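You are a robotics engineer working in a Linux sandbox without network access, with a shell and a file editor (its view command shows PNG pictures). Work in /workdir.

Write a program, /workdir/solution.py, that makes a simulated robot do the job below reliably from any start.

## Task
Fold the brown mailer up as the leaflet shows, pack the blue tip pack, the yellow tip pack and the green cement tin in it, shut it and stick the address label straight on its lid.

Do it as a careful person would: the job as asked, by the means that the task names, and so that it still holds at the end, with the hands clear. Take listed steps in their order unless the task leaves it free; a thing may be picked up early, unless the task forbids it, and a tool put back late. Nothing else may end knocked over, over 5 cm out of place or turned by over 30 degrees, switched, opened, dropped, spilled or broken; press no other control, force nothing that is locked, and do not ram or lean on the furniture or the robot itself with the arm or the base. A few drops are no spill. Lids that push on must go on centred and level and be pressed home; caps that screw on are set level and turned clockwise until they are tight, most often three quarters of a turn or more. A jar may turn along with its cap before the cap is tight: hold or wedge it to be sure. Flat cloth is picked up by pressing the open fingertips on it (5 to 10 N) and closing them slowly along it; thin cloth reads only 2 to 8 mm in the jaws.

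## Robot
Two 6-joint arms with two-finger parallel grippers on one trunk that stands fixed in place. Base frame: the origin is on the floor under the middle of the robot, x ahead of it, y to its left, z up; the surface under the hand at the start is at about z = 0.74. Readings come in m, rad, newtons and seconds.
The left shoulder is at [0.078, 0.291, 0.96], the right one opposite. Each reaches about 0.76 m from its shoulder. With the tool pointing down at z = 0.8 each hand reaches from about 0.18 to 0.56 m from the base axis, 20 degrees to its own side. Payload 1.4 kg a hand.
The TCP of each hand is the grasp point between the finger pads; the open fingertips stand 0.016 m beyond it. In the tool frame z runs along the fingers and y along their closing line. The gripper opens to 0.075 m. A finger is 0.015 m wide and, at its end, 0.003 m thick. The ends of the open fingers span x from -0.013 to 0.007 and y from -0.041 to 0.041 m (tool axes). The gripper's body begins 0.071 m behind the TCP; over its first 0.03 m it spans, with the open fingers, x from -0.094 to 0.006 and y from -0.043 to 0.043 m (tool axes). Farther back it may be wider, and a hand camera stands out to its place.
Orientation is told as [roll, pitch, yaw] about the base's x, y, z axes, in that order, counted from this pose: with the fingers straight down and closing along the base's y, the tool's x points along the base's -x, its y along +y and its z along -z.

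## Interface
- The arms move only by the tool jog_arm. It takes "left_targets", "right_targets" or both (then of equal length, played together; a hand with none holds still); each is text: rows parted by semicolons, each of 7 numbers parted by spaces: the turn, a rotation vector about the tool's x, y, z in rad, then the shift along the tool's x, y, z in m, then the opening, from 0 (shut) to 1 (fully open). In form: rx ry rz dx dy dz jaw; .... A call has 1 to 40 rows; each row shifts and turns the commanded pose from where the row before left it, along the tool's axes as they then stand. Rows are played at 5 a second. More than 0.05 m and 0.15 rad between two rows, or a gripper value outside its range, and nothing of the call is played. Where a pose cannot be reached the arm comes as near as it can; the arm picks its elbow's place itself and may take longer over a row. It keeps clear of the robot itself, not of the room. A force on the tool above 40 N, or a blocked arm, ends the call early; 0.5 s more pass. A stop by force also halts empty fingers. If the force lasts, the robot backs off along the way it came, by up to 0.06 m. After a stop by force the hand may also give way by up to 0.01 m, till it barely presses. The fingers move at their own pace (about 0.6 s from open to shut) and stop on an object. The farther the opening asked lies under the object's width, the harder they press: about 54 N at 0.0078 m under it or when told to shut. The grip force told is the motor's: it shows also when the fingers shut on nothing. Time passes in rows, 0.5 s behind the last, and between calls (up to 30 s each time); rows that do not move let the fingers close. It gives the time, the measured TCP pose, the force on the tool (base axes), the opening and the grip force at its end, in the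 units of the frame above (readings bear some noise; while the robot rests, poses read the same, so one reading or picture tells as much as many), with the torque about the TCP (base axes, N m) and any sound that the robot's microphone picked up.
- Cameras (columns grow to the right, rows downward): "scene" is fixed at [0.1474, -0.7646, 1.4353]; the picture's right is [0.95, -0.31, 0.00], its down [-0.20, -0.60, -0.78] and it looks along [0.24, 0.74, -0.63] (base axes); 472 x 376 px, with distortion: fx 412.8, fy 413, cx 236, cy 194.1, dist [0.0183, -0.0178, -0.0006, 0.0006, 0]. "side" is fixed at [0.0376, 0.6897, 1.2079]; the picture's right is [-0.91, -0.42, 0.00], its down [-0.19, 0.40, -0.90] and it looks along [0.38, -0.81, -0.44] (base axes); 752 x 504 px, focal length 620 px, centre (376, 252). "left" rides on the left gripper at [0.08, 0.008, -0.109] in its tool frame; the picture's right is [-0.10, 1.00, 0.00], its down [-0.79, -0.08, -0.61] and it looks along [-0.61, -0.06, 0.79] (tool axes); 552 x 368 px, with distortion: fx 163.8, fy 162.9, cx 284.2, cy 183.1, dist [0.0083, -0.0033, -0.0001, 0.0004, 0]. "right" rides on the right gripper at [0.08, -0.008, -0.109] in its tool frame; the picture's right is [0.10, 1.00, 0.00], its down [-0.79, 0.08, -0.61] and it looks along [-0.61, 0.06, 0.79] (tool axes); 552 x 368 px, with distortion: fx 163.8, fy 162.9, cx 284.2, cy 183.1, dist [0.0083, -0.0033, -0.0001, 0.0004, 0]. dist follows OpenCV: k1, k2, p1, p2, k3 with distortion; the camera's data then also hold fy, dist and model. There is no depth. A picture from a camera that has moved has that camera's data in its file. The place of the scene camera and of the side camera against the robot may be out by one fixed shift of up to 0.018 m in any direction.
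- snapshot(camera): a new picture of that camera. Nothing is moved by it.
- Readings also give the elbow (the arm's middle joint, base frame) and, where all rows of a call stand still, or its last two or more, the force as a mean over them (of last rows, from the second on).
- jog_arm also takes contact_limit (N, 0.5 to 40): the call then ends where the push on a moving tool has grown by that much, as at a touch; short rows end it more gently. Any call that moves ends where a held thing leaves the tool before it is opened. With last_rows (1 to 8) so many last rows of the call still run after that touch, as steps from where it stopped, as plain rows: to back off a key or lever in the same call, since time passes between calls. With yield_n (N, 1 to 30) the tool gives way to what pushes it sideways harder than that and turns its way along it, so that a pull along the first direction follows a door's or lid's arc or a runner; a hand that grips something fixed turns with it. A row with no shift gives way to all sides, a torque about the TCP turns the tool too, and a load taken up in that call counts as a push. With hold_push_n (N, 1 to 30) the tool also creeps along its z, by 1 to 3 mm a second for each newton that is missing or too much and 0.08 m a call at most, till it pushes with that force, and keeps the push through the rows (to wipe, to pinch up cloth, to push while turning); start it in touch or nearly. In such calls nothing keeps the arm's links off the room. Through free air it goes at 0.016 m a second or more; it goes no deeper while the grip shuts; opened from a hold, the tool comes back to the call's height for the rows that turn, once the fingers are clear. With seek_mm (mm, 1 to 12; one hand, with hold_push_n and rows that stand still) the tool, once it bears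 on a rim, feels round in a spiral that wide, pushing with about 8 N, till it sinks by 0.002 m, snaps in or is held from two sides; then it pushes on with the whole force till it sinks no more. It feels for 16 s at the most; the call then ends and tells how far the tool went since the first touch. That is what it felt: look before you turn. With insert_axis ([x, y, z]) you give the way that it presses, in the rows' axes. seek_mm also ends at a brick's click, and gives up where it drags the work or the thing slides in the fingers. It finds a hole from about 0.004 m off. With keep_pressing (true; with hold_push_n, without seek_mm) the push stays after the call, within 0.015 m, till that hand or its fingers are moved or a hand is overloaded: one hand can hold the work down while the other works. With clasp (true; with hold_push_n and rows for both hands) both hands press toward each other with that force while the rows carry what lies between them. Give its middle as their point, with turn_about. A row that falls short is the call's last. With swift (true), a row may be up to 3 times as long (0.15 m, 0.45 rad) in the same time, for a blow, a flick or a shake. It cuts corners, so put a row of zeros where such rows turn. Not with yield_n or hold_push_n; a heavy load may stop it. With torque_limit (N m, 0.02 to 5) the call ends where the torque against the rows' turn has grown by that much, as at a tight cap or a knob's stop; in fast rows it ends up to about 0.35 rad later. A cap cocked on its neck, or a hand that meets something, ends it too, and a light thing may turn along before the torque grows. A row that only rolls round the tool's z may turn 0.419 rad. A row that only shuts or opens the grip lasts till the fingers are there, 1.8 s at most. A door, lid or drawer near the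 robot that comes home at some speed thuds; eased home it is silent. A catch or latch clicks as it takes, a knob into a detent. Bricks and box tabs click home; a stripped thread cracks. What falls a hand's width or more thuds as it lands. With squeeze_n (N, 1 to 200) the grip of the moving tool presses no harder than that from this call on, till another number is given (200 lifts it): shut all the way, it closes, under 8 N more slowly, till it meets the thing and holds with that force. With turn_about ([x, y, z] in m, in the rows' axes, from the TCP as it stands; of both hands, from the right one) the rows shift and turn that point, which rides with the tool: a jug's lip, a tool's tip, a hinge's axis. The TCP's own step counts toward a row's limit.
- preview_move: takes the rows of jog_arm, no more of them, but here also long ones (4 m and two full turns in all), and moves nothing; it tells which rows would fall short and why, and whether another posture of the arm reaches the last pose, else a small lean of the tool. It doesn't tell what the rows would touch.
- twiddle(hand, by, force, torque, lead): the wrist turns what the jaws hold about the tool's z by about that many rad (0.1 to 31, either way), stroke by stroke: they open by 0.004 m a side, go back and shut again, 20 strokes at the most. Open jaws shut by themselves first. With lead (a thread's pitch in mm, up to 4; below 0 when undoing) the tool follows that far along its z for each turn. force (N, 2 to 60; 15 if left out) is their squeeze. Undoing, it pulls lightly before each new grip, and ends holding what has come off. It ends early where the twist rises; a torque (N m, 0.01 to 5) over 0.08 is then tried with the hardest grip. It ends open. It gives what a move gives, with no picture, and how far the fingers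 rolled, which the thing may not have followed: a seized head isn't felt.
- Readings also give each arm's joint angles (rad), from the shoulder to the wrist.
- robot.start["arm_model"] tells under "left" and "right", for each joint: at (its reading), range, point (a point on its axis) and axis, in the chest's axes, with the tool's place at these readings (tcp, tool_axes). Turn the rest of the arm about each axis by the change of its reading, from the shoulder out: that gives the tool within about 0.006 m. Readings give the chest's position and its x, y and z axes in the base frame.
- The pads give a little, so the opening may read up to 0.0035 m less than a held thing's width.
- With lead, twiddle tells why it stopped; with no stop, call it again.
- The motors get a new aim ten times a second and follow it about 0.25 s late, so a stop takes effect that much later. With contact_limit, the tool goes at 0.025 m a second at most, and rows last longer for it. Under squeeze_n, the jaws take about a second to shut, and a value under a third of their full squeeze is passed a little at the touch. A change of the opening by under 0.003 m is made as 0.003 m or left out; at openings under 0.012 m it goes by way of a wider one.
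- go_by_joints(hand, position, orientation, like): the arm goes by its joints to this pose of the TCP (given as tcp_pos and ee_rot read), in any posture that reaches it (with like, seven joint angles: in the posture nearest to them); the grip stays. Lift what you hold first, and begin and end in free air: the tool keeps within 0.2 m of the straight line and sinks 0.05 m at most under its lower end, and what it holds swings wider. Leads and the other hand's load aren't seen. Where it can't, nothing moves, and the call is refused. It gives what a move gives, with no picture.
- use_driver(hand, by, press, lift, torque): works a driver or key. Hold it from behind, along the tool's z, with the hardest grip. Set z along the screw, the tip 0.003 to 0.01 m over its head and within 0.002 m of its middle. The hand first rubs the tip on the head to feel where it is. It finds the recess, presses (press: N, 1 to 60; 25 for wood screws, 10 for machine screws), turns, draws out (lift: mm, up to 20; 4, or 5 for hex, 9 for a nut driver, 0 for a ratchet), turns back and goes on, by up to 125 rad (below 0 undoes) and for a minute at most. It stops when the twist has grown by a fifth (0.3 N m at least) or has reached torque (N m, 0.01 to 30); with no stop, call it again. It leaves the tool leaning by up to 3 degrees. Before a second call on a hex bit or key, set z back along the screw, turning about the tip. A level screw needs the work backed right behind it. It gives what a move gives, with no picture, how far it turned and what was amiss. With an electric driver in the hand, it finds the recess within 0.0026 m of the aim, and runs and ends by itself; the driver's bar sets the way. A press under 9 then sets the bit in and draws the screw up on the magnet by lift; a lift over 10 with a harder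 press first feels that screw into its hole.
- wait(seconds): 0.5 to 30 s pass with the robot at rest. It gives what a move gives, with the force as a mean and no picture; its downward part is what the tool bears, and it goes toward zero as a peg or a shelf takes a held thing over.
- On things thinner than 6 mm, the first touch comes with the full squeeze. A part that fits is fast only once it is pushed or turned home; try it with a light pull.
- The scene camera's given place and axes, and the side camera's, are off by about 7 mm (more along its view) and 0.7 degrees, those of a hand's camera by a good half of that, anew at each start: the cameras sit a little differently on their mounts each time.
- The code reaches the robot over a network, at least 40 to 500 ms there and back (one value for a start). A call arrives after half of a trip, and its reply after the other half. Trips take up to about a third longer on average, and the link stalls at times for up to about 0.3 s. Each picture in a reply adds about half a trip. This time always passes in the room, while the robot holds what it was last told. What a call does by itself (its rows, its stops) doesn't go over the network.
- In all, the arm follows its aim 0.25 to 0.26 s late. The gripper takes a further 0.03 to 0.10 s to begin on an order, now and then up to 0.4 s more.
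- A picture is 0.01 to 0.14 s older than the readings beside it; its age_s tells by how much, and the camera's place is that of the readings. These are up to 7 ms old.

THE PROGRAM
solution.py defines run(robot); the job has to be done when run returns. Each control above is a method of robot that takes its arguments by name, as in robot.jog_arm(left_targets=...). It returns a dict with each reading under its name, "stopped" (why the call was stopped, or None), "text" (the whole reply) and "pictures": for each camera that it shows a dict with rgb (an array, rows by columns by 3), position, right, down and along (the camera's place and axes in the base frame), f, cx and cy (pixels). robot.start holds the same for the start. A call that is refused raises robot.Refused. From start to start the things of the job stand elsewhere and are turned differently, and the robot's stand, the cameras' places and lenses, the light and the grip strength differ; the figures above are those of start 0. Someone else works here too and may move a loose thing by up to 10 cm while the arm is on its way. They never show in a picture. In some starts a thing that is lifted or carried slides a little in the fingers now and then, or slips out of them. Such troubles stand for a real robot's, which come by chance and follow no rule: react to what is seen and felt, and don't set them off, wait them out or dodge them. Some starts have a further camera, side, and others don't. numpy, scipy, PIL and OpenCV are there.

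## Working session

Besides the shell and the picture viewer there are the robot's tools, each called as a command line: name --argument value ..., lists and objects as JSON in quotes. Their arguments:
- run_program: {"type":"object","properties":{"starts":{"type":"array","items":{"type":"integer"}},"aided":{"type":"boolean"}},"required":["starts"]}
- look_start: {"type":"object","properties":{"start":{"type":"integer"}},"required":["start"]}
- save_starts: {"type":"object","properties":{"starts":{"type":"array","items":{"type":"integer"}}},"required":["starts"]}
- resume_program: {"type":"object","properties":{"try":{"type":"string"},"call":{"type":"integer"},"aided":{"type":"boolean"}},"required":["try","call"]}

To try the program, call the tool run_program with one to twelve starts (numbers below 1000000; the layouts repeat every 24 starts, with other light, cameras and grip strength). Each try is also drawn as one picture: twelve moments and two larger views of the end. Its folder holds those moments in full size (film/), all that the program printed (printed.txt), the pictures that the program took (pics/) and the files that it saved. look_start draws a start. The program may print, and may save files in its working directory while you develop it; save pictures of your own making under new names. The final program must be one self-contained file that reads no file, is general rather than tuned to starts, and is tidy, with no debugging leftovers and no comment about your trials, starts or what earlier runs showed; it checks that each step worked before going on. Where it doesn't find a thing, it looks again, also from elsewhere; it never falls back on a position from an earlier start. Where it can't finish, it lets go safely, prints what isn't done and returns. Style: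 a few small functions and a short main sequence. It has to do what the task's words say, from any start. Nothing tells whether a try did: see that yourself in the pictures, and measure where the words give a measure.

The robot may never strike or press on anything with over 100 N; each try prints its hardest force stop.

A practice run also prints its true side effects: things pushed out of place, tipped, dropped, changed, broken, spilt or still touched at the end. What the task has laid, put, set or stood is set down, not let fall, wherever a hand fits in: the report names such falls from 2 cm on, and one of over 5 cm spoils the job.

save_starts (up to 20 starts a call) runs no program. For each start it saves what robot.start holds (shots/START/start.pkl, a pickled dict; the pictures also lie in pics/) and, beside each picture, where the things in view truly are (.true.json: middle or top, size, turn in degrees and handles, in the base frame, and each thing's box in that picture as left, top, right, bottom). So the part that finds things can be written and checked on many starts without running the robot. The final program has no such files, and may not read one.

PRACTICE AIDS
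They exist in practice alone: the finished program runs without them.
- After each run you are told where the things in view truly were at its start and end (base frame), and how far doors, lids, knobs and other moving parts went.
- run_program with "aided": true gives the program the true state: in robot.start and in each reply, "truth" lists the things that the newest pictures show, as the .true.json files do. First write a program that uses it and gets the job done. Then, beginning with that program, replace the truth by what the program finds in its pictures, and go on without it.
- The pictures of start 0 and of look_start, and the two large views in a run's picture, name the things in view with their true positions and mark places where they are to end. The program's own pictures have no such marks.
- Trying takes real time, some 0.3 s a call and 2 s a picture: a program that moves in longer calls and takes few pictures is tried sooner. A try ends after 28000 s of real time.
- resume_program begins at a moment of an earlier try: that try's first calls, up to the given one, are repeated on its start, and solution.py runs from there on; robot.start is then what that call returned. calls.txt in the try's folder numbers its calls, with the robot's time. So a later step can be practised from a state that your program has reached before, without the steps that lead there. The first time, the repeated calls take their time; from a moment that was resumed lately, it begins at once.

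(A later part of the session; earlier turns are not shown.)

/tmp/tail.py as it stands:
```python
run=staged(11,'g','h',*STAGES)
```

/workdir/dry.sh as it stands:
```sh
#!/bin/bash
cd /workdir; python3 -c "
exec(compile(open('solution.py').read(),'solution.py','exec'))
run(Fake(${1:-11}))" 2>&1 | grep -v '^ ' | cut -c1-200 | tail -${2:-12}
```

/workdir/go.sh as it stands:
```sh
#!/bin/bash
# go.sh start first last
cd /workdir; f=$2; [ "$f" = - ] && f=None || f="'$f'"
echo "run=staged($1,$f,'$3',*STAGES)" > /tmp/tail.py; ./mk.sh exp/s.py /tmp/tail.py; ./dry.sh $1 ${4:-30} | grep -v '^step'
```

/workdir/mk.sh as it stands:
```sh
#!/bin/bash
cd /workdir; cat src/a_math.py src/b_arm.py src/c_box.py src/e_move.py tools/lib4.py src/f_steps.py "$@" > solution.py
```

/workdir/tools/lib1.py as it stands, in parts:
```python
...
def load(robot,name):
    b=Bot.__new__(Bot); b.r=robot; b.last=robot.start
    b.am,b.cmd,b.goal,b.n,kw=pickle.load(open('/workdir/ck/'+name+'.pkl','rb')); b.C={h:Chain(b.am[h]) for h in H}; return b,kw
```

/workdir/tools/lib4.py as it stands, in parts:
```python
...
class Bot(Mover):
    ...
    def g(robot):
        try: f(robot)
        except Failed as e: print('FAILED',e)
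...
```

```bash
cd /workdir && cat src/e_move.py tools/lib4.py
```

```text
# ---------------------------------------------------------------- moving

NONE = np.zeros(3)
DOWN = np.diag([-1., 1, -1])
HEEL, TOE = TIP + .006 * U, TIP - .006 * U
OTHER = {'left': 'right', 'right': 'left'}
FINGERS = np.flatnonzero(HAND[:, 2] > -.045)
TIPS = np.flatnonzero(HAND[:, 2] > -.01)
Option = namedtuple('Option', 'index grade cost true told margins')


class Failed(Exception):
    """A step did not work out."""


class Aim:
    """Where a point of a hand is to be in the mailer's frame, and the force it is to exert there.
    With finger -1 or 1, the point rides on that finger."""

    def __init__(self, p, R, jaw=0., force=NONE, point=TIP, finger=0):
        self.p, self.R, self.jaw, self.force = np.array(p, float), R, jaw, np.array(force, float)
        self.point, self.finger = point, finger

    @property
    def spot(self):
        return self.point + V * self.finger * self.jaw / 2

    @property
    def tcp(self):
        return self.p - self.R @ self.spot

    def but(self, **changes):
        return Aim(**{**vars(self), **changes})

    def by(self, shift, **changes):
        return self.but(p=self.p + shift, **changes)

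    def on(self, point, finger=0):
        """The same pose, told by another point of the hand."""
        same = self.but(point=point, finger=finger)
        return same.by(self.tcp - same.tcp)

    def moved(self, R, t):
        return self.but(p=R @ self.p + t, R=R @ self.R, force=R @ self.force)

    def turned(self, point, axis, degrees):
        R = turn(axis, degrees)
        return self.moved(R, point - R @ point)

    def toward(self, end, step, push):
        """Aims on the straight way to another one, at most a step and a change of force apart."""
        start = self.on(end.point, end.finger)
        spin = log(start.R.T @ end.R)
        n = int(max(norm(end.p - start.p) / step, norm(spin) / .1, norm(end.force - start.force) / push,
                    abs(end.jaw - start.jaw) / .02) - 1e-6) + 1
        return [Aim(start.p + (end.p - start.p) * k, start.R @ exp(spin * k), start.jaw + (end.jaw - start.jaw) * k,
                    start.force + (end.force - start.force) * k, end.point, end.finger) for k in np.arange(1, n + 1) / n]


def graded(margins, ample):
    """A score for margins: the worst one counts most, and none counts beyond what is ample."""
    share = np.minimum(margins / ample, 1)
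    return share.min(-1) + .1 * share.mean(-1)


class Mover:
    """Drives the soft arms. It needs arms, pose (the mailer's frame), angles and obstacles."""
    AMPLE = np.array([.2, .01, .01, .01, .02])

    def __init__(self, robot):
        self.robot, self.last = robot, robot.start
        self.command, self.goal, self.wanted, self.jaws = {}, {}, {}, {}

    def joints(self, hand):
        return np.array(self.last[hand + '_joint angles'])[JOINTS]

    def resume(self):
        """Takes the commands up from where the hands are."""
        for hand in HANDS:
            R = Rotation.from_euler('xyz', self.last[hand + '_ee_rot']).as_matrix() @ DOWN
            self.command[hand] = np.array(self.last[hand + '_tcp_pos']), R
            self.wanted[hand] = self.joints(hand)
            jaw = self.goal[hand].jaw if hand in self.goal else OPEN
            self.goal[hand] = Aim(*self.arms[hand].true(self.joints(hand))[:2], jaw, point=NONE)

    def aim(self, hand):
        """The hand's last aim."""
        R, t = self.pose
        return self.goal[hand].moved(R.T, -R.T @ t)

    def felt(self, hand):
        """The last aim as it came true: where the hand has got to and what force it exerts."""
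        arm, goal, q = self.arms[hand], self.goal[hand], self.joints(hand)
        give = arm.effort(np.tile(q, (3, 1)), np.eye(3), goal.spot).T / (GAIN * FRICTION)[:, None]
        force = goal.force + np.linalg.lstsq(give, (self.wanted[hand] - q) / FRICTION, rcond=None)[0]
        tcp, R = arm.true(q, arm.effort(q, force, goal.spot))[:2]
        return goal.but(p=tcp + R @ goal.spot, R=R, force=force).moved(self.pose[0].T, -self.pose[0].T @ self.pose[1])

    def solve(self, hand, aims):
        """Readings and joint torques for aims."""
        R, t = self.pose
        tcp, axes_, force, spot = (np.array([getattr(a, k) for a in aims]) for k in ('tcp', 'R', 'force', 'spot'))
        q, effort = self.arms[hand].readings(tcp @ R.T + t, R @ axes_, force @ R.T, spot)
        return q, effort * bearable(effort)[:, None]

    def holding(self, hand):
        return self.goal[hand].force[2] < -12

    def move(self, step=.02, push=6, squeeze=None, brace=False, **ways):
        """Takes one hand or both along straight lines through their aims.
        With brace, the hand that holds the mailer down pushes back as hard as the other one pushes."""
        paths, plans = {}, {}
        for hand, way in ways.items():
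            paths[hand] = aims = [self.aim(hand)]
            for end in way if isinstance(way, list) else [way]:
                aims += aims[-1].toward(end, step, push)
            if brace and self.holding(OTHER[hand]):
                hold = self.aim(OTHER[hand])
                paths[OTHER[hand]] = [hold.but(force=[*-.8 * a.force[:2], hold.force[2]]) for a in aims]
        for hand, aims in paths.items():
            q, effort = self.solve(hand, aims)
            if self.arms[hand].slack(q[1:]).min() < -.04:
                raise Failed(f'the {hand} hand cannot reach')
            rub, commands = np.zeros(6), []
            for change, command in zip(np.diff(q, axis=0), (q + effort / GAIN)[1:]):
                rub = np.where(abs(change) > 5e-4 if hand in ways else False, np.sign(change) * FRICTION, rub)
                commands.append(command + rub)
            plans[hand] = commands, [a.jaw for a in aims[1:]], q[-1], aims[-1]
        self.play(plans, **{'squeeze_n': squeeze} if squeeze else {})

    def play(self, plans, **limits):
        """Sends joint commands as rows of the tool's poses."""
        rows = {}
        for hand, (commands, jaws, self.wanted[hand], end) in plans.items():
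            arm, (p0, R0), rows[hand] = self.arms[hand], self.command[hand], []
            commands = np.clip(commands, np.maximum(arm.low + .005, [-9, -9, CRANK + .05, -9, -9, -9]), arm.high - .005)
            for p, R, jaw in zip(*arm.chain(commands)[:2], jaws):
                spin = log(R0.T @ R)
                n = int(max(norm(p - p0) / .048, norm(spin) / .145)) + 1
                rows[hand] += [[*spin / n, *(R0 @ exp(spin * k / n)).T @ (p - p0) / n, min(jaw / OPEN, 1)] for k in range(n)]
                p0, R0 = p, R
            self.command[hand], self.goal[hand] = (p0, R0), end.moved(*self.pose)
        count = max(map(len, rows.values()))
        for first in range(0, count, 40):
            padded = {hand: (r + [[0] * 6 + r[-1][6:]] * count)[first:min(first + 40, count)] for hand, r in rows.items()}
            self.last = self.robot.jog_arm(**{hand + '_targets': ';'.join(' '.join(f'{x:.6f}' for x in row) for row in r)
                                              for hand, r in padded.items()}, **limits)
            if self.last['stopped'] or 'out of reach' in self.last['text']:
                self.resume()
                raise Failed(f'a move was cut short: {self.last["stopped"] or "out of reach"}')

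    def follow(self, hand, at, marks, limit=10):
        """Tracks the aims at(mark) of a fold, and learns on the way how hard the card resists."""
        ahead = lambda m: unit(at(m + .5).p - at(m - .5).p)
        along, across = 0, NONE
        for before, mark in zip(marks, marks[1:]):
            self.move(**{hand: [at(m).but(force=at(m).force + along * ahead(m) + across) for m in ((before + mark) / 2, mark)]},
                      brace=True)
            extra = self.felt(hand).force - at(mark).force
            self.trace('step', round(mark), self.tell(hand))
            if norm(extra) > limit:
                raise Failed('the card is jammed')
            along = extra @ ahead(mark)
            across = .5 * (extra - along * ahead(mark))

    # ---- finding room for the hands

    def margins(self, hand, q, jaws, states, touch=()):
        """For readings [..., step, joint]: the margins to joint ends, table, stand, card and other things."""
        R, t = self.pose
        centres, radii = self.arms[hand].balls(q, jaws)
        local, n = (centres - t) @ R, len(HAND)
        card = np.full(q.shape[:-1], 1.)
        for k, state in enumerate(states):
            step = k if len(states) > 1 else slice(None)
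            for name, gaps in card_gaps(local[..., step, :, :], radii, {**self.angles, **state}).items():
                card[..., step] = np.minimum(card[..., step], np.delete(gaps, FINGERS if name in touch else [], -1).min(-1))
        return np.stack([self.arms[hand].slack(q), np.delete(centres[..., 2] - radii, TIPS, -1).min(-1) - TABLE,
                         (np.maximum(centres[..., :n, 0] - .17, centres[..., :n, 2] - .85) - radii[:n]).min(-1),
                         card, gap_between((centres, radii), self.obstacles)], -1)

    def rank(self, hand, options, states, touch=(), keep=12):
        """The best of some options, each a cost and a list of aims: score, aims, true and commanded spheres."""
        arm, (costs, ways) = self.arms[hand], zip(*options)
        q, effort = (x.reshape(len(ways), -1, 6) for x in self.solve(hand, [a for way in ways for a in way]))
        able = np.flatnonzero(np.minimum(arm.slack(q), arm.slack(q + effort / GAIN) + .1).min(1) > 0)
        if not len(able):
            raise Failed(f'the {hand} hand cannot reach')
        jaws = np.array([[a.jaw for a in way] for way in ways])
        steps = np.arange(max(len(states), q.shape[1])) % q.shape[1]
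        margins = self.margins(hand, q[able][:, steps], jaws[able][:, steps], states, touch).min(1)
        grades, costs = graded(margins, self.AMPLE), np.array(costs)[able]
        return [Option(k, grades[i], costs[i], arm.balls(q[k], jaws[k]), arm.balls((q + effort / GAIN)[k], OPEN), margins[i])
                for i in np.argsort(costs - grades)[:keep] for k in [able[i]]]

    def pair(self, first, second):
        """The indices of the two ranked options, one for each hand, that go best together."""
        def score(a, b):
            gap = min(gap_between(a.true, b.true).min(), gap_between(a.told, b.told).min())
            return min(a.grade, b.grade, 1.1 * (gap - .01) / .02) + .1 * (a.grade + b.grade) - a.cost - b.cost
        a, b = max(product(first, second), key=lambda both: score(*both))
        self.margin = a.margins, b.margins, gap_between(a.true, b.true).min().round(3), gap_between(a.told, b.told).min().round(3)
        return a.index, b.index

    def travel(self, hand, aim):
        """Takes a hand through free air to an aim, by the joints and around what is in the way."""
        arm, other = self.arms[hand], OTHER[hand]
        start, end = self.wanted[hand], self.solve(hand, [aim.but(force=NONE)])[0][0]
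        if arm.slack(end) < -.02:
            raise Failed(f'the {hand} hand cannot reach')
        blocked = [self.arms[other].balls(q, OPEN) for q in (self.joints(other), self.arms[other].joints(*self.command[other]))]
        random, share = np.random.default_rng(0), np.linspace(0, 1, 7)[:, None]
        for count, spread in (1, 0), (40, .3), (150, .6):
            vias = start + (end - start) * np.array([[.3], [.7]]) + spread * np.array([.6, .7, .7, 1, 1, 1]) * (
                random.normal(size=(count, 1, 6)) + .4 * random.normal(size=(count, 2, 6)))
            nodes = np.concatenate([np.tile(start, (count, 1, 1)), vias, np.tile(end, (count, 1, 1))], 1)
            q = (nodes[:, :-1, None] + np.diff(nodes, axis=1)[:, :, None] * share).reshape(count, -1, 6)
            balls = arm.balls(q, OPEN)
            gap = np.minimum(*(gap_between(balls, b) for b in blocked)) - .01
            low = (balls[0][..., 2] - balls[1]).min(-1) - TABLE
            margins = np.dstack([self.margins(hand, q, aim.jaw, [{}]), gap, low])
            ample = np.array([.1, .03, .02, .03, .04, .03, .035])
            need = np.minimum(np.minimum(margins[0, 0], margins[0, -1]), ample * [0, 1, 1, 1, 1, 1, 1])
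            lack = np.maximum((need - margins) / np.maximum(need, ample / 3), .1).max(1)
            best = (lack.max(1) + .03 * abs(np.diff(nodes, axis=1)).max(2).sum(1)).argmin()
            if lack[best].max() < .2:
                break
        self.trace('travel', hand, count, lack[best], margins[best].min(0))
        commands = [q for a, b in zip(nodes[best], nodes[best, 1:]) for q in np.linspace(a, b, int(abs(b - a).max() / .11) + 2)[1:]]
        self.play({hand: (commands, [aim.jaw] * len(commands), end, aim.but(force=NONE))})


import os, pickle, time, itertools
np.set_printoptions(precision=3,suppress=True,linewidth=200)
def notes(r):
    return ' // '.join(l for l in r['text'].split('\n') if l and not l.startswith(('t:','left_','right_','chest','left joints','right joints','stops so far')))
def truth(r,name):
    for t in r.get('truth',[]):
        if t['name']==name: return t
def pname(n):
    n=n[13:]
    return {'front wall':'front','back wall':'back'}.get(n) or n.replace(' wall top',' top').replace(' wall','').replace('lid wing','wing').replace('tuck flap','tuck').replace('lid tuck','tuck')
def tangles(r): return {pname(t['name']):t['now'] for t in r.get('truth',[]) if 'now' in t}
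def short(n): return ''.join(w[0] for w in n.split())
def mm(v): return np.round(np.array(v)*1e3).astype(int).tolist()
class Count:
    def __init__(s,r,n): s.r=r; s.n=n; s.start=r.start; s.Refused=getattr(r,'Refused',Exception)
    def __getattr__(s,name):
        def f(**k):
            s.n+=1; r=getattr(s.r,name)(**k)
            if name!='snapshot' and notes(r): print('NOTE',s.n,notes(r)[:160])
            return r
        return f
class Bot(Mover):
    verbose=False
    def __init__(s,robot,start,ck=None):
        cal=pickle.load(open('/workdir/ck/cal.pkl','rb')); s.start=start; s.dry=isinstance(robot,Fake)
        Mover.__init__(s,Count(robot,0)); s.angles={}; s.obstacles=np.array([[0,0,9.]]),np.array([0.])
        if ck: s.am,s.command,goal,s.wanted,s.robot.n,s.pose,s.angles=pickle.load(open('/workdir/ck/'+ck+'.pkl','rb')); s.goal={h:Aim(**g) for h,g in goal.items()}
        else: s.am=robot.start['arm_model']
        s.arms={h:Arm(s.am[h],np.array([0,0,.96]),cal[start,h][:12]) for h in HANDS}
        s.shown=dict(s.angles)
        if not ck: s.resume(); s.see(robot.start)
    def joints(s,h): return s.wanted[h] if s.dry and h in s.wanted else Mover.joints(s,h)
    def see(s,r,pose=True):
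        t=truth(r,'brown mailer')
        if t and pose: s.pose=turn(Z,t['yaw']),np.array([*t['centre'][:2],.74])
        s.angles.update(tangles(r)); return t and (t['centre'],t['yaw'],t['tilt'])
    def look(s,*cams,pose=True,tag=''):
        if s.dry: return
        a={}; m=None
        for c in cams:
            r=s.robot.snapshot(camera=c); m=s.see(r,pose) or m; a.update(tangles(r))
            os.makedirs('views',exist_ok=True)
            pickle.dump(dict(cam=c,pic=r['pictures'][c],truth=r.get('truth'),q={h:s.joints(h) for h in HANDS},felt={h:vars(s.felt(h)) for h in HANDS},pose=s.pose,angles=dict(s.angles),width={h:s.last[h+'_width'] for h in HANDS},start=s.start),open('views/%03d.pkl'%s.robot.n,'wb'))
        old=getattr(s,'shown',{}); ch={k:v for k,v in a.items() if abs(v-old.get(k,0))>1.5}; s.shown={**old,**ch}
        print(tag,' '.join('%s=%g'%(short(k),v) for k,v in sorted(ch.items())),m if m!=getattr(s,'m',0) else ''); s.m=m
    def tell(s,h):
        f=s.felt(h); return '%s %s d%s F%s'%(h[0],mm(f.p),mm(f.p-s.aim(h).p),f.force.round(1).tolist())
    def trace(s,*a):
        if s.verbose if a[0]=='step' else a[0]!='travel' or a[3].max()>.4: print(*a)
    def follow(s,hand,at,angles,*a,**k):
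        try: Mover.follow(s,hand,at,angles,*a,**k)
        finally: print(' follow',round(angles[-1]),s.tell(hand))
    def save(s,name):
        pickle.dump((s.am,s.command,{h:vars(g) for h,g in s.goal.items()},s.wanted,s.robot.n,s.pose,s.angles),open('/workdir/ck/'+name+('_dry' if s.dry else '')+'.pkl','wb')); print('CK',name,s.robot.n)
def guard(f):
    def g(robot):
        try: f(robot)
        except Failed as e: print('FAILED',e)
    return g
class Fake:
    "dry run: no physics"
    def __init__(s,start):
        import json,glob
        s.start=pickle.load(open(f'/workdir/shots/{start}/start.pkl','rb')); s.start['truth']=[t for f in glob.glob(f'/workdir/shots/{start}/pics/*.true.json') for t in json.load(open(f))['things']]; s.start.update(text='',stopped=None)
    def __getattr__(s,n): return lambda **k:s.start
def staged(start,first,last,*stages):
    "stages: (name, f); resumes from the checkpoint named first"
    @guard
    def run(robot):
        names=[n for n,f in stages]; dry=isinstance(robot,Fake)
        b=Folder(robot,start,first)
        for n,f in stages[names.index(first)+1 if first else 0:]:
            f(b); b.save(n)
            if n==last: break
    return run
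def D(b,**k):
    if b.dry: b.angles.update({n.replace('_',' '):a for n,a in k.items()})
```

```bash
cd /workdir && cat src/f_steps.py exp/s.py
```

```text
# ---------------------------------------------------------------- folding

ON_BASE = [(abs(u) * 2, (u, v)) for u, v in product((-.06, -.03, 0, .03, .06), (-.02, .01, .04))]
ON_BACK = [(abs(u) * 2, (u, .1)) for u in (-.06, -.04, -.02, 0, .02, .04, .06)]


def steps(start, end, size):
    return np.linspace(start, end, int(abs(end - start) / size) + 2)


def flap(name):
    """A panel and all that hang on it."""
    return [name] + [part for child, panel in PANELS.items() if panel.parent == name for part in flap(child)]


def pad_on(name, angles, along, flip, tilt, angle, lean, depth=0., jaw=.03):
    """The pad of the rear finger behind a flap's free edge, its tip reaching by depth past that edge."""
    hinge, axis, way, up = crease(name, angles, 0)
    out, face = crease(name, angles, angle)[2:]
    leaning = turn(-axis, lean)
    R = leaning @ turn(way, tilt) @ axes(-up, axis * flip)
    corner = TIP - .006 * U * np.sign(np.round(R[:, 0] @ leaning @ up, 3))
    down = -leaning @ up if face @ leaning @ up > 0 else -out
    edge = hinge + axis * along + out * PANELS[name].reach() - face * CARD / 2
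    return Aim(edge + depth * down, R, jaw, point=corner, finger=np.sign(R[:, 1] @ way))


def pinch_on(name, point, inward, flip, slant, angles):
    """Shut fingertips at a point of a panel, given on the flat blank; they point inward, turned by slant."""
    R, t = fold(angles)[name]
    return Aim(R @ [*point, CARD / 2] + t, R @ turn(Z, slant) @ axes(inward, np.cross(Z, inward) * flip), point=TIP)


class Folder(Bot):
    def stands(self, hand, spots, brace):
        """Ways for a hand to press the mailer down with both fingertips, each as hard as the soft arm may."""
        arm, (R, t) = self.arms[hand], self.pose
        costs, aims = [], []
        for (cost, spot), tilt, swing, flip in product(spots, (12, 28, 42), range(-120, 121, 30), (0, 180)):
            out = turn(Z, swing) @ unit(((t - arm.foot) @ R + [*spot, 0]) * [1, 1, 0])
            hand_axes = axes(out * np.sin(rad(tilt)) - Z * np.cos(rad(tilt)), -out) @ turn(Z, flip)
            costs.append(cost)
            aims.append(Aim([*spot, CARD], hand_axes, .03, brace - 25 * Z, TOE if flip else HEEL))
        q = self.solve(hand, aims)[0]
        forces = np.maximum(25 * np.minimum(*(bearable(arm.effort(q, R @ f - 25 * Z)) for f in (NONE, 1.3 * brace))), 13)
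        slacks = arm.slack(self.solve(hand, [aim.by(Z * .05) for aim in aims])[0])
        return [(cost + (25 - f) / 40, [aim.but(force=brace - f * Z)])
                for cost, aim, f, slack in zip(costs, aims, forces, slacks) if slack > 0]

    def leave(self, hand, height=.05):
        """Takes a pressing hand off the mailer."""
        if self.holding(hand):
            slack = self.aim(hand).but(force=NONE)
            self.move(**{hand: [slack, slack.by(Z * height)]})

    def park(self, hand):
        """Puts a hand up on its own side."""
        self.leave(hand)
        R, t = self.pose
        home = Aim([.3, .3 * self.arms[hand].side, .98], axes(U * .3 - Z, -U), self.goal[hand].jaw)
        self.travel(hand, home.moved(R.T, -R.T @ t))

    def approach(self, hand, aim):
        """Travels to an aim, once the other hand has made room for it."""
        other = OTHER[hand]
        there = self.arms[hand].balls(self.solve(hand, [aim])[0][0], aim.jaw)
        busy = self.holding(other) or self.goal[other].jaw == 0
        if not busy and gap_between(there, self.arms[other].balls(self.joints(other), OPEN)) < .04:
            self.park(other)
        self.leave(hand)
        self.travel(hand, aim)

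    def team(self, hand, options, states, touch, spots, brace=NONE):
        """Picks one of the options for a hand's work, and has the other hand hold the mailer down for it."""
        other = OTHER[hand]
        work = self.rank(hand, options, states, touch, keep=40)
        stands = self.stands(other, spots, brace)
        held = self.aim(other).but(force=brace + self.aim(other).force * Z)
        if self.holding(other):
            stands += [(cost - .25, [held]) for cost, spot in spots if norm(held.p[:2] - spot) < .015]
        choice, stand = self.pair(work, self.rank(other, stands, states, keep=60))
        stand = stands[stand][1][0]
        self.trace('team', hand, mm(stand.p), round(stand.force[2]), stand.R[:, 2].round(1), self.margin[0][:4], self.margin[1][:4], *self.margin[2:])
        if stand is not held:
            self.leave(hand)
            self.approach(other, stand.by(Z * .05, force=NONE))
            self.move(**{other: [stand.by(Z * h, force=NONE) for h in (.008, .004, .001, -.001)] + [stand.but(force=stand.force * Z)]})
        return choice

    def pads(self, name, alongs, fuss=1):
        """Places along a flap's edge and turns of the hand, with their costs."""
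        return [(cost + fuss * abs(tilt) / 300, partial(pad_on, name, dict(self.angles), along, flip, tilt))
                for (cost, along), flip, tilt in product(alongs, (1, -1), (0, -12, 12, -24, 24, -36, 36))]

    def pry(self, hand, name, alongs, spots, angle=45, push=6.5):
        """Lifts a flap off the table by the friction of a pad on its edge, until its crease takes a set."""
        def at(pad, a):
            way, face = crease(name, self.angles, a)[2:]
            return pad(a, 5 - .3 * a, jaw=.045).but(force=(-way + .3 * face * min(1, a / 14)) * push)
        pads, out = self.pads(name, alongs, 6), crease(name, self.angles, 0)[2]
        pad = pads[self.team(hand, [(cost, [at(pad, 0), at(pad, angle)]) for cost, pad in pads],
                             [{name: 0}, {name: angle}], flap(name), spots, 4 * out)][1]
        self.trace('pry', name, pad.args[2:])
        start = pad(0, 5, jaw=.045)
        self.approach(hand, start.by(out * .01 + Z * .03))
        self.move(**{hand: [start.by(out * .006 + Z * .004), start.by(out * .005, force=-3 * Z)]}, step=.01, push=1.5)
        floor = Z * self.felt(hand).p[2]
        ramp = (.004, 1, 1.5), (.002, 2, 1), (0, 3, 1), (0, 3, 10), (0, push, 10)
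        self.move(**{hand: [start.by(floor + out * d, force=-inward * out - down * Z) for d, inward, down in ramp]}, push=1.5, brace=True)
        self.move(**{hand: [at(pad, a).by(floor) for a in steps(0, angle, 3)]}, step=.006, push=1.5, brace=True)
        self.trace('pried', self.tell(hand))
        end = self.aim(hand).but(force=NONE)
        self.move(**{hand: [end.by(out * .008), end.by(out * .03 + Z * .015)]}, brace=True)
        self.look(hand, pose=name != 'base')

    def get_behind(self, hand, at, start, out):
        behind = at(start).by(out * .02)
        self.approach(hand, behind.by(Z * .04))
        self.move(**{hand: [behind, at(start)]}, step=.01)

    def sweeping(self, pad, a):
        aim = pad(a, np.interp(a, [15, 60, 120, 165], [25, 20, 5, 3]), .013)
        return aim.by(Z * max(.002 - aim.p[2], 0))

    def overbend(self, hand, name, alongs, spots, angle=176):
        """Pushes a flap that stands off the table over onto its neighbour, and lets it come back upright."""
        start, out = self.angles[name], crease(name, self.angles, 0)[2]
        pads, marks = self.pads(name, alongs), np.linspace(start, angle, 6)
        at = partial(self.sweeping, pads[self.team(hand, [(cost, [self.sweeping(pad, a) for a in marks]) for cost, pad in pads],
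                                                   [{name: a} for a in marks], flap(name), spots, 3 * out)][1])
        self.trace('overbend', name, at.args[0].args[2:])
        self.get_behind(hand, at, start, out)
        self.follow(hand, at, steps(start, angle, 14), 14); self.look(hand, pose=False)
        self.move(**{hand: [at(a) for a in steps(angle, angle * .44, 10)]}, brace=True)
        self.move(**{hand: at(angle * .44).by(out * .005 + Z * .04)})
        self.angles[name] = angle * .5

    def turn_ear(self, hand):
        """Pinches an ear of the standing front wall and turns it in, far past square, so that it stays in."""
        s, ear = SIDES[hand], hand + ' front ear'
        state = lambda a: {'front': self.angles['front'] + 5, ear: a}

        def at(flip, slant, a):
            return pinch_on(ear, (s * .128, -.111), V, flip, slant, state(a))
        marks, ways = np.linspace(10, 157, 5), list(product((1, -1), range(-30, 31, 10)))
        options = [(abs(slant) / 200, [at(flip, slant, a) for a in marks]) for flip, slant in ways]
        at = partial(at, *ways[self.team(hand, options, [state(a) for a in marks], [ear, 'front'], ON_BASE + ON_BACK)])
        self.trace('ear', at.args)
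        up = -at(10).R[:, 2]
        self.approach(hand, at(10).by(up * .04, jaw=.035))
        self.move(**{hand: [at(10).but(jaw=.035), at(10)]}, step=.01)
        self.trace('pinch', self.last[hand + '_width'], self.tell(hand))
        self.move(**{hand: [at(a) for a in steps(10, 157, 10)]}); self.trace('turned', self.tell(hand)); self.look(hand, pose=False)
        self.move(**{hand: [at(a) for a in steps(157, 85, 10)] + [at(85).but(jaw=.025), at(85).by(-at(85).R[:, 2] * .04, jaw=.025)]})
        self.angles[ear] = 82

    def start_front(self, hand, spots):
        """Gets a fingertip under a raised front ear, lifts the front wall by the ear's root and sets the ear flat again."""
        s, ear = SIDES[hand], hand + ' front ear'

        def at(pad, a):
            out, face = crease('front', {}, a)[2:]
            return pad(a, np.interp(a, [20, 85], [28, 8]), .006).but(
                force=-out * np.interp(a, [40, 85], [3, 0]) + face * np.interp(a, [0, 14, 40], [0, 4, 2.5]))

        def pinched(pad, a):
            hinge, axis = crease(ear, {'front': 85})[:2]
            return pad(85, 5, .013, CARD).on(TIP).by(s * .011 * U, jaw=0).turned(hinge, axis, a)
        pads = self.pads('front', [(0, -s * .104)], 20)
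        options = [(cost, [at(pad, 5), at(pad, 50), pinched(pad, -30)]) for cost, pad in pads]
        pad = pads[self.team(hand, options, [{}, {'front': 50}, {'front': 85}], ['front', ear], spots, -3 * V)][1]
        entry = pad(0, 30).by(s * .022 * U + Z * .003)
        self.approach(hand, entry.by(-V * .01 + Z * .03))
        self.move(**{hand: entry.by(-V * .006)}, step=.01)
        entry = entry.by(Z * (entry.p[2] - self.felt(hand).p[2]))
        self.move(**{hand: [entry.by(V * .005, force=2 * V), entry.by(V * .005 - s * .021 * U, force=3 * V - s * 3 * U + Z)]},
                  step=.005, push=1, brace=True)
        self.trace('wedged', self.tell(hand))
        self.follow(hand, partial(at, pad), [5, 12, 22, 35, 50, 67, 85])
        self.move(**{hand: [pinched(pad, 0).but(jaw=.02), pinched(pad, 0)]}, step=.006, brace=True)
        self.trace('pinch', self.last[hand + '_width'], self.tell(hand))
        self.move(**{hand: [pinched(pad, a) for a in (-10, -20, -30)]}); self.look(hand)
        self.move(**{hand: [pinched(pad, -10), pinched(pad, -10).but(jaw=.04), pinched(pad, -10).by(Z * .035, jaw=.04)]})

    def start_side(self, hand, spots):
        """Pushes a raised inner wall upright, pinches it and lifts the outer wall by it."""
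        s, top, outer = SIDES[hand], hand + ' top', hand + ' outer'
        start = sum(self.angles[hand + part] for part in (' outer', ' top', ' inner'))
        state = lambda a, b: {outer: a, top: b - a, hand + ' inner': 0}

        def lifted(pad, a, upright=90):
            hinge = crease(top, {outer: a})[0]
            return pad(upright, 90 - upright, .018, CARD).on(TIP).by(hinge - PANELS[top].hinge, jaw=0)
        pads = [(cost, partial(pad_on, top, {}, *pad.args[2:])) for cost, pad in self.pads(top, [(0, 0)], 3)]
        options = [(cost, [self.sweeping(pad, start), lifted(pad, 0), lifted(pad, 88)]) for cost, pad in pads]
        pad = pads[self.team(hand, options, [state(0, start), state(0, 90), state(88, 90)], flap(outer), spots, 3 * s * U)][1]
        self.trace('side', pad.args[2:])
        self.get_behind(hand, partial(self.sweeping, pad), start, s * U)
        self.follow(hand, partial(self.sweeping, pad), steps(start, 88, 16))
        self.move(**{hand: [lifted(pad, 5).but(jaw=.015), lifted(pad, 5)]}, step=.01, squeeze=200, brace=True)
        self.trace('pinch', self.last[hand + '_width'], self.tell(hand)); self.look(hand, pose=False)
        self.follow(hand, partial(lifted, pad), steps(5, 88, 14)); self.look(hand, pose=False)
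        end = lifted(pad, 50, 70)
        self.move(**{hand: [lifted(pad, 70, 80), end, end.but(jaw=.05), end.by(-end.R[:, 2] * .04, jaw=.05)]}, brace=True)
        self.angles.update(state(44, 55))

    def raise_back(self, hand):
        """Pinches a standing back ear and swings the back wall up by it; the ear turns in the light grip."""
        s, ear = SIDES[hand], hand + ' back ear'
        state = lambda a: {'back': a, ear: 90}

        def at(first, last, a):
            R, t = fold(state(a))[ear]
            return Aim(R @ [s * .132, .098, CARD / 2] + t, turn(U, first + (last - first) * a / 90) @ axes(-Z, -V))
        marks, ways = np.linspace(0, 90, 5), list(product(range(0, 41, 10), range(25, 56, 5)))
        options = [((last - first) / -300, [at(first, last, a) for a in marks]) for first, last in ways]
        at = partial(at, *ways[self.team(hand, options, [state(a) for a in marks], [ear, 'back'], ON_BASE, 3 * V)])
        self.trace('back', at.args, at(0).R[:, 2], at(90).R[:, 2])
        self.approach(hand, at(0).by(-at(0).R[:, 2] * .04, jaw=.03))
        self.move(**{hand: [at(0).but(jaw=.03), at(0)]}, step=.01, squeeze=20)
        self.trace('pinch', self.last[hand + '_width'], self.tell(hand))
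        self.follow(hand, at, [0, 7, *steps(15, 90, 12), 90], 14)
        self.angles.update(state(90))

    def drag(self, yaw, centre):
        """Slides the flat blank to a new place with a fingertip of each hand."""
        R, t = self.pose
        spin = (yaw - deg(log(R)[2]) + 180) % 360 - 180
        spots = np.array([[.135, 0, CARD], [.118, .09, CARD], [.118, -.09, CARD]])
        spot = spots[abs(unit(spots) @ (turn(Z, spin / 2) @ R)[0]).argmin()]
        ways = {}
        for hand, s in SIDES.items():
            on = spot * [s, s, 1]
            places = [t + ([*centre, TABLE] - t) * k + turn(Z, spin * k) @ R @ on for k in np.linspace(0, 1, 6)]
            out = unit((places[3] - self.arms[hand].foot) * [1, 1, 0])
            pull = [3 * unit(b - a) for a, b in zip(places, places[1:])]
            ways[hand] = [Aim(p, axes(.3 * out - Z, -out), force=f - 6 * Z, point=HEEL).moved(R.T, -R.T @ t)
                          for p, f in zip(places, [NONE] + pull)]
            self.approach(hand, ways[hand][0].by(Z * .04, force=NONE))
        self.move(**{hand: [way[0].but(force=NONE), *way] for hand, way in ways.items()}, step=.01, push=3)
        self.trace('drag', self.tell('left'), self.tell('right'))
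        self.move(**{hand: way[-1].by((way[-1].p - self.felt(hand).p) * [1, 1, 0]) for hand, way in ways.items()})
        self.trace('drag', self.tell('left'), self.tell('right'))
        self.move(**{hand: [way[-1].but(force=NONE), way[-1].by(Z * .06, force=NONE)] for hand, way in ways.items()})


NEAR=[(abs(u+.03)*2,(u,v)) for u,v in product((-.07,-.05,-.03),(-.035,-.015))]
def s_drag(b): b.drag(-90,(.418,0)); b.look('scene')
def s_ear(b): b.pry('right','right front ear',[(0,-.012),(.05,0)],NEAR,42); D(b,right_front_ear=17)
def s_start(b):
    b.start_front('right',NEAR); b.look('right','side'); D(b,front=20)
    if b.angles['front']<10: raise Failed('flat')
def s_over(b): b.verbose=True; b.overbend('right','front',[(abs(u)*2,u) for u in(-.07,-.05,-.03,.03,.05,.07)],ON_BASE,148); b.look('right','side','scene'); b.verbose=False
def s_fe(b):
    for h in 'right','left': b.turn_ear(h); b.look(h,'side')
REAR=[(abs(u)*2+(v<.06)*.05,(u,v)) for u,v in product((-.07,-.05,-.03,0,.03,.05,.07),(.035,.09))]
MID=[(abs(u)*2+abs(v)*3,(u,v)) for u,v in product((-.06,-.03,0,.03,.06),(0,.02))]
def side(b,h):
    s=SIDES[h]; ear=h+' back ear'; n=h+' outer'
    b.pry(h,ear,[(0,s*.008)],REAR,50); D(b,**{ear:22})
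    b.overbend(h,ear,[(0,s*.008)],REAR); b.look(h)
def flap_up(b,h):
    b.pry(h,h+' top',[(0,0),(.1,.025),(.1,-.025)],MID,55); D(b,**{h+' top':22})
    b.start_side(h,MID); b.look(h,'side')
def s_back(b): b.verbose=True; b.raise_back('left'); b.look('right','side','scene')
STAGES=[('d',s_drag),('a',s_ear),('b',s_start),('c',s_over),('e',s_fe),('f',lambda b:side(b,'left')),('g',lambda b:side(b,'right')),('i',lambda b:flap_up(b,'right')),('j',lambda b:flap_up(b,'left')),('h',s_back)]
```

```bash
cd /workdir && ./go.sh 11 g i 40; python3 -c "
import pickle
d=pickle.load(open('ck/g.pkl','rb')); print(d[5],d[6])"
```

```text
team right [-30, 20, 3] -22 [ 0.4 -0.3 -0.9] [0.134 0.095 0.062 0.017] [0.403 0.025 0.209 0.029] -0.027 -0.034
pry right top (0.025, 1, 36)
FAILED the right hand cannot reach
(array([[-0.01745241,  0.9998477 ,  0.        ],
       [-0.9998477 , -0.01745241,  0.        ],
       [ 0.        ,  0.        ,  1.        ]]), array([0.422, 0.002, 0.74 ])) {'right front ear': 82.6, 'right outer': 50.0, 'right top': 1.2, 'right inner': -1.3, 'front': 73.6, 'right back ear': 91.5, 'back': -0.0, 'left front ear': 81.9, 'right wing': 0.0, 'left outer': 1.2, 'left top': 0.9, 'left inner': 0.2, 'left back ear': 92.5, 'left wing': 0.0, 'lid': 0.2}
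```

```bash
cd /workdir && ls runs/061_start11 runs/061_start11/views runs/062_start11 start0/pics; cat tools/mont.py
```

```text
runs/061_start11:
calls.txt
film
film.png
pics
printed.txt
solution.py
views

runs/061_start11/views:
082.pkl
099.pkl
102.pkl
112.pkl
126.pkl
129.pkl
130.pkl
140.pkl
154.pkl
157.pkl
167.pkl
181.pkl
184.pkl
185.pkl

runs/062_start11:
calls.txt
film
film.png
pics
printed.txt
solution.py
views

start0/pics:
000_left.json
000_left.png
000_right.json
000_right.png
000_scene.json
000_scene.png
000_side.json
000_side.png
import sys
from PIL import Image, ImageDraw
# usage: mont.py out cols scale file[:l,t,r,b] ...
out,cols,sc=sys.argv[1],int(sys.argv[2]),float(sys.argv[3]); ims=[]
for f in sys.argv[4:]:
    n,*c=f.split(':'); im=Image.open(n).convert('RGB')
    if c: im=im.crop([int(x) for x in c[0].split(',')])
    k=sc if sc<20 else sc/im.size[0]
    im=im.resize((int(im.size[0]*k),int(im.size[1]*k)),Image.LANCZOS); ImageDraw.Draw(im).text((3,3),n.split('/')[-1],fill='red'); ims.append(im)
w=max(i.size[0] for i in ims); h=max(i.size[1] for i in ims)
W=Image.new('RGB',(w*cols,h*((len(ims)+cols-1)//cols)))
for k,i in enumerate(ims): W.paste(i,((k%cols)*w,(k//cols)*h))
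W.save(out)
```

```bash
cd /workdir && python3 -c "
import pickle
d=list(pickle.load(open('ck/g.pkl','rb'))); d[6]['right outer']=1.2; pickle.dump(tuple(d),open('ck/g.pkl','wb'))"; ./go.sh 11 g h 40; python3 tools/mont.py v/m.png 2 1 $(ls runs/061_start11/pics/*side.png | tail -1) $(ls runs/061_start11/pics/*scene.png | tail -1)
```

```text
team right [-30, 0, 3] -25 [ 0.5 -0.  -0.9] [0.549 0.03  0.143 0.049] [0.998 0.025 0.2   0.024] 0.098 0.099
pry right top (0, 1, 0)
pried r [216, 0, 71] d[0, 0, 0] F[-5.2, 0.0, -4.3]
team right [-30, 0, 3] -25 [ 0.5 -0.  -0.9] [0.315 0.04  0.142 0.041] [0.998 0.025 0.2   0.023] 0.064 0.071
side (0, 1, 0)
pinch 0.075 r [171, 0, 69] d[0, 0, 0] F[0.0, 0.0, 0.0]
CK i 205
team left [0, 0, 3] -25 [-0.5 -0.1 -0.9] [0.593 0.03  0.15  0.049] [0.962 0.024 0.198 0.01 ] 0.067 0.065
pry left top (0, -1, 0)
pried l [-216, 0, 71] d[0, 0, 0] F[5.2, -0.0, -4.3]
team left [0, 0, 3] -25 [-0.5 -0.1 -0.9] [0.357 0.042 0.149 0.041] [0.962 0.024 0.198 0.01 ] 0.03 0.045
side (0, -1, 0)
pinch 0.075 l [-171, -1, 69] d[0, -1, 0] F[0.0, 0.0, 0.0]
CK j 229
team left [30, -20, 3] -20 [-0.3  0.4 -0.9] [0.6   0.063 0.102 0.006] [1.104 0.026 0.106 0.002] 0.02 0.031
back (10, 40) [ 0.     0.174 -0.985] [ 0.     0.643 -0.766]
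pinch 0.075 l [-95, 98, 38] d[0, 0, 0] F[0.0, 0.0, 0.0]
CK h 244ls: cannot access 'runs/061_start11/pics/*scene.png': No such file or directory
```

View /workdir/v/m.png

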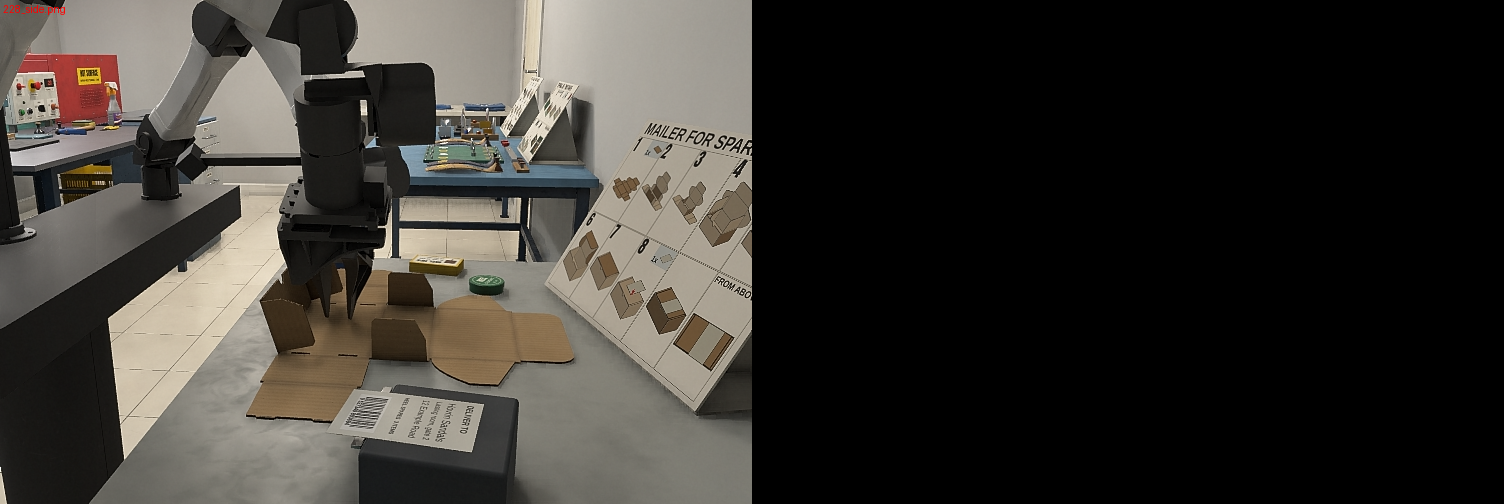

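resume_program --try "runs/061_start11" --call 185 --aided true

```text
start 11: the program ran to its end; ended at 478 s after 69 calls; force stops 0; side effects: parcel is still touched; parcel left back ear is still touched; picture: runs/063_start11/film.png
truly, at the start (base frame, m): brown mailer middle [0.421, -0.001, 0.741], turned -98.0 degrees; blue tip pack middle [0.369, 0.274, 0.749], turned -116.0 degrees; brown mailer inside top [0.425, -0.001, 0.743], turned -98.0 degrees; yellow tip pack middle [0.551, 0.285, 0.749], turned 166.0 degrees; green cement tin middle [0.632, 0.184, 0.748], turned 66.0 degrees; address label middle [0.54, -0.367, 0.815], turned -99.0 degrees; brown mailer right front ear middle [0.313, -0.107, 0.741], turned to -0.0 degrees (shut 90.0, open 0.0); brown mailer right outer wall middle [0.402, -0.135, 0.741], turned to -0.0 degrees (shut 90.0, open 0.0); brown mailer right wall top middle [0.396, -0.174, 0.741], turned to 0.0 degrees (shut 90.0, open 0.0); brown mailer right inner wall middle [0.391, -0.213, 0.741], turned to 0.0 degrees (shut 90.0, open 0.0); brown mailer front wall middle [0.329, 0.012, 0.741], turned to -0.0 degrees (shut 90.0, open 0.0); brown mailer right back ear middle [0.495, -0.133, 0.741], turned to 0.0 degrees (shut 90.0, open 0.0); brown mailer back wall middle [0.513, -0.014, 0.741], turned to -0.0 degrees (shut 90.0, open 0.0); brown mailer left front ear middle [0.347, 0.131, 0.741], turned to -0.0 degrees (shut 90.0, open 0.0); brown mailer right lid wing middle [0.587, -0.139, 0.741], turned to 0.0 degrees (shut 90.0, open 0.0); brown mailer left outer wall middle [0.439, 0.133, 0.741], turned to -0.0 degrees (shut 90.0, open 0.0)
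truly, at the end (base frame, m): brown mailer middle [0.402, 0.009, 0.741], turned -79.0 degrees; blue tip pack middle [0.362, 0.277, 0.749], turned -122.0 degrees; brown mailer inside top [0.406, 0.009, 0.743], turned -79.0 degrees; yellow tip pack middle [0.551, 0.285, 0.749], turned 166.0 degrees; green cement tin middle [0.632, 0.184, 0.748], turned 66.0 degrees; address label middle [0.54, -0.367, 0.815], turned -99.0 degrees; brown mailer left back ear middle [0.454, 0.115, 0.782], turned to 90.8 degrees (shut 90.0, open 0.0); brown mailer front wall middle [0.335, -0.004, 0.776], turned to 72.0 degrees (shut 90.0, open 0.0); brown mailer right front ear middle [0.377, -0.096, 0.783], turned to 82.6 degrees (shut 90.0, open 0.0); brown mailer left outer wall middle [0.379, 0.133, 0.765], turned to 40.2 degrees (shut 90.0, open 0.0); brown mailer left wall top middle [0.373, 0.163, 0.791], turned to 3.4 degrees (shut 90.0, open 0.0); brown mailer right outer wall middle [0.425, -0.116, 0.764], turned to 38.1 degrees (shut 90.0, open 0.0); brown mailer left inner wall middle [0.37, 0.181, 0.825], turned to 19.4 degrees (shut 90.0, open 0.0); brown mailer left front ear middle [0.341, 0.097, 0.783], turned to 81.9 degrees (shut 90.0, open 0.0); brown mailer left lid wing middle [0.539, 0.15, 0.815], turned to 0.0 degrees (shut 90.0, open 0.0); brown mailer back wall middle [0.487, 0.025, 0.763], turned to 35.0 degrees (shut 90.0, open 0.0)
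truly, parts that move: brown mailer right front ear turns from 90 (shut) to 0 (open) degrees: -0 at the start, -0 to 87.6 on the way, 82.6 at the end; brown mailer right outer wall turns from 90 (shut) to 0 (open) degrees: -0 at the start, -0 to 84.7 on the way, 38.1 at the end; brown mailer right wall top turns from 90 (shut) to 0 (open) degrees: 0 at the start, 0 to 20.3 on the way, 5.5 at the end; brown mailer right inner wall turns from 90 (shut) to 0 (open) degrees: 0 at the start, -1.3 to 58.3 on the way, 18.7 at the end; brown mailer front wall turns from 90 (shut) to 0 (open) degrees: -0 at the start, -0 to 73.6 on the way, 72 at the end; brown mailer right back ear turns from 90 (shut) to 0 (open) degrees: 0 at the start, 0 to 91.5 on the way, 91.5 at the end; brown mailer back wall turns from 90 (shut) to 0 (open) degrees: -0 at the start, -0 to 35 on the way, 35 at the end; brown mailer left front ear turns from 90 (shut) to 0 (open) degrees: -0 at the start, -0 to 89 on the way, 81.9 at the end
team right [-30, 0, 3] -25 [ 0.5 -0.  -0.9] [0.549 0.03  0.143 0.049] [0.998 0.025 0.2   0.024] 0.098 0.099
pry right top (0, 1, 0)
pried r [211, -2, 65] d[-5, -2, -2] F[-4.1, 0.3, -3.4]
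 ri=17.9 rt=3.8 ([0.422, 0.002, 0.741], -91.0, 0)
team right [-30, 0, 3] -25 [ 0.5 -0.  -0.9] [0.315 0.039 0.142 0.041] [0.998 0.025 0.2   0.023] 0.064 0.071
side (0, 1, 0)
 follow 88 r [179, -1, 68] d[4, -1, 0] F[-2.2, 0.1, -0.8]
pinch 0.0021 r [175, 0, 69] d[4, 0, 0] F[-0.3, -0.2, -0.2]
 ri=58.3 ro=12.4 rt=19.5 
 follow 88 r [104, -1, 129] d[4, -1, -6] F[-0.9, -0.3, 4.7]
 rfe=87.6 ri=4.5 ro=84.7 rt=1.8 
 rfe=82.6 ri=18.7 ro=38.7 rt=5.5 
CK i 210
team left [0, 0, 3] -25 [-0.5 -0.1 -0.9] [0.593 0.03  0.15  0.048] [0.962 0.024 0.198 0.017] 0.067 0.065
pry left top (0, -1, 0)
pried l [-209, 0, 67] d[7, 0, -2] F[4.1, -0.0, -4.0]
 li=19.2 
team left [0, 0, 3] -25 [-0.5 -0.1 -0.9] [0.357 0.039 0.149 0.041] [0.962 0.024 0.198 0.017] 0.03 0.045
side (0, -1, 0)
 follow 88 l [-174, 0, 69] d[1, 0, 2] F[1.5, 0.2, -0.7]
pinch 0.0021 l [-174, -1, 69] d[-4, -1, 0] F[0.9, 0.0, -0.3]
 li=67.4 lo=9.2 lt=14.7 
 follow 88 l [-99, -1, 135] d[2, -1, 0] F[2.2, 0.3, 0.2]
 lfe=89 li=1.8 lo=88.6 lt=0.1 
 lfe=82 li=19.3 lo=40.8 lt=3.4 
CK j 239
team left [30, -20, 3] -20 [-0.3  0.4 -0.9] [0.6   0.063 0.102 0.006] [1.104 0.026 0.106 0.004] 0.02 0.031
back (10, 40) [ 0.     0.174 -0.985] [ 0.     0.643 -0.766]
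pinch 0.0025 l [-95, 96, 33] d[0, -2, -6] F[0.1, 0.1, 1.2]
step 7 l [-93, 94, 36] d[2, 1, -7] F[-0.4, -0.8, 2.4]
step 15 l [-94, 92, 39] d[1, 5, -9] F[-0.5, -3.1, 5.1]
step 26 l [-100, 78, 42] d[-5, 1, -11] F[0.2, -5.4, 6.8]
step 36 l [-105, 66, 45] d[-10, -2, -11] F[1.3, -7.7, 7.0]
step 47 l [-109, 53, 45] d[-14, -5, -12] F[2.5, -9.5, 6.5]
step 58 l [-110, 46, 47] d[-15, -1, -10] F[2.9, -11.7, 5.6]
step 69 l [-110, 41, 49] d[-15, 4, -5] F[3.9, -12.7, 2.5]
step 79 l [-110, 34, 50] d[-15, 6, 1] F[4.4, -12.1, -1.9]
step 90 l [-108, 30, 52] d[-13, 11, 8] F[5.3, -9.4, -8.2]
step 90 l [-108, 31, 52] d[-13, 12, 9] F[5.8, -9.6, -11.0]
 follow 90 l [-108, 31, 52] d[-13, 12, 9] F[5.8, -9.6, -11.0]
FAILED the card is jammed
```

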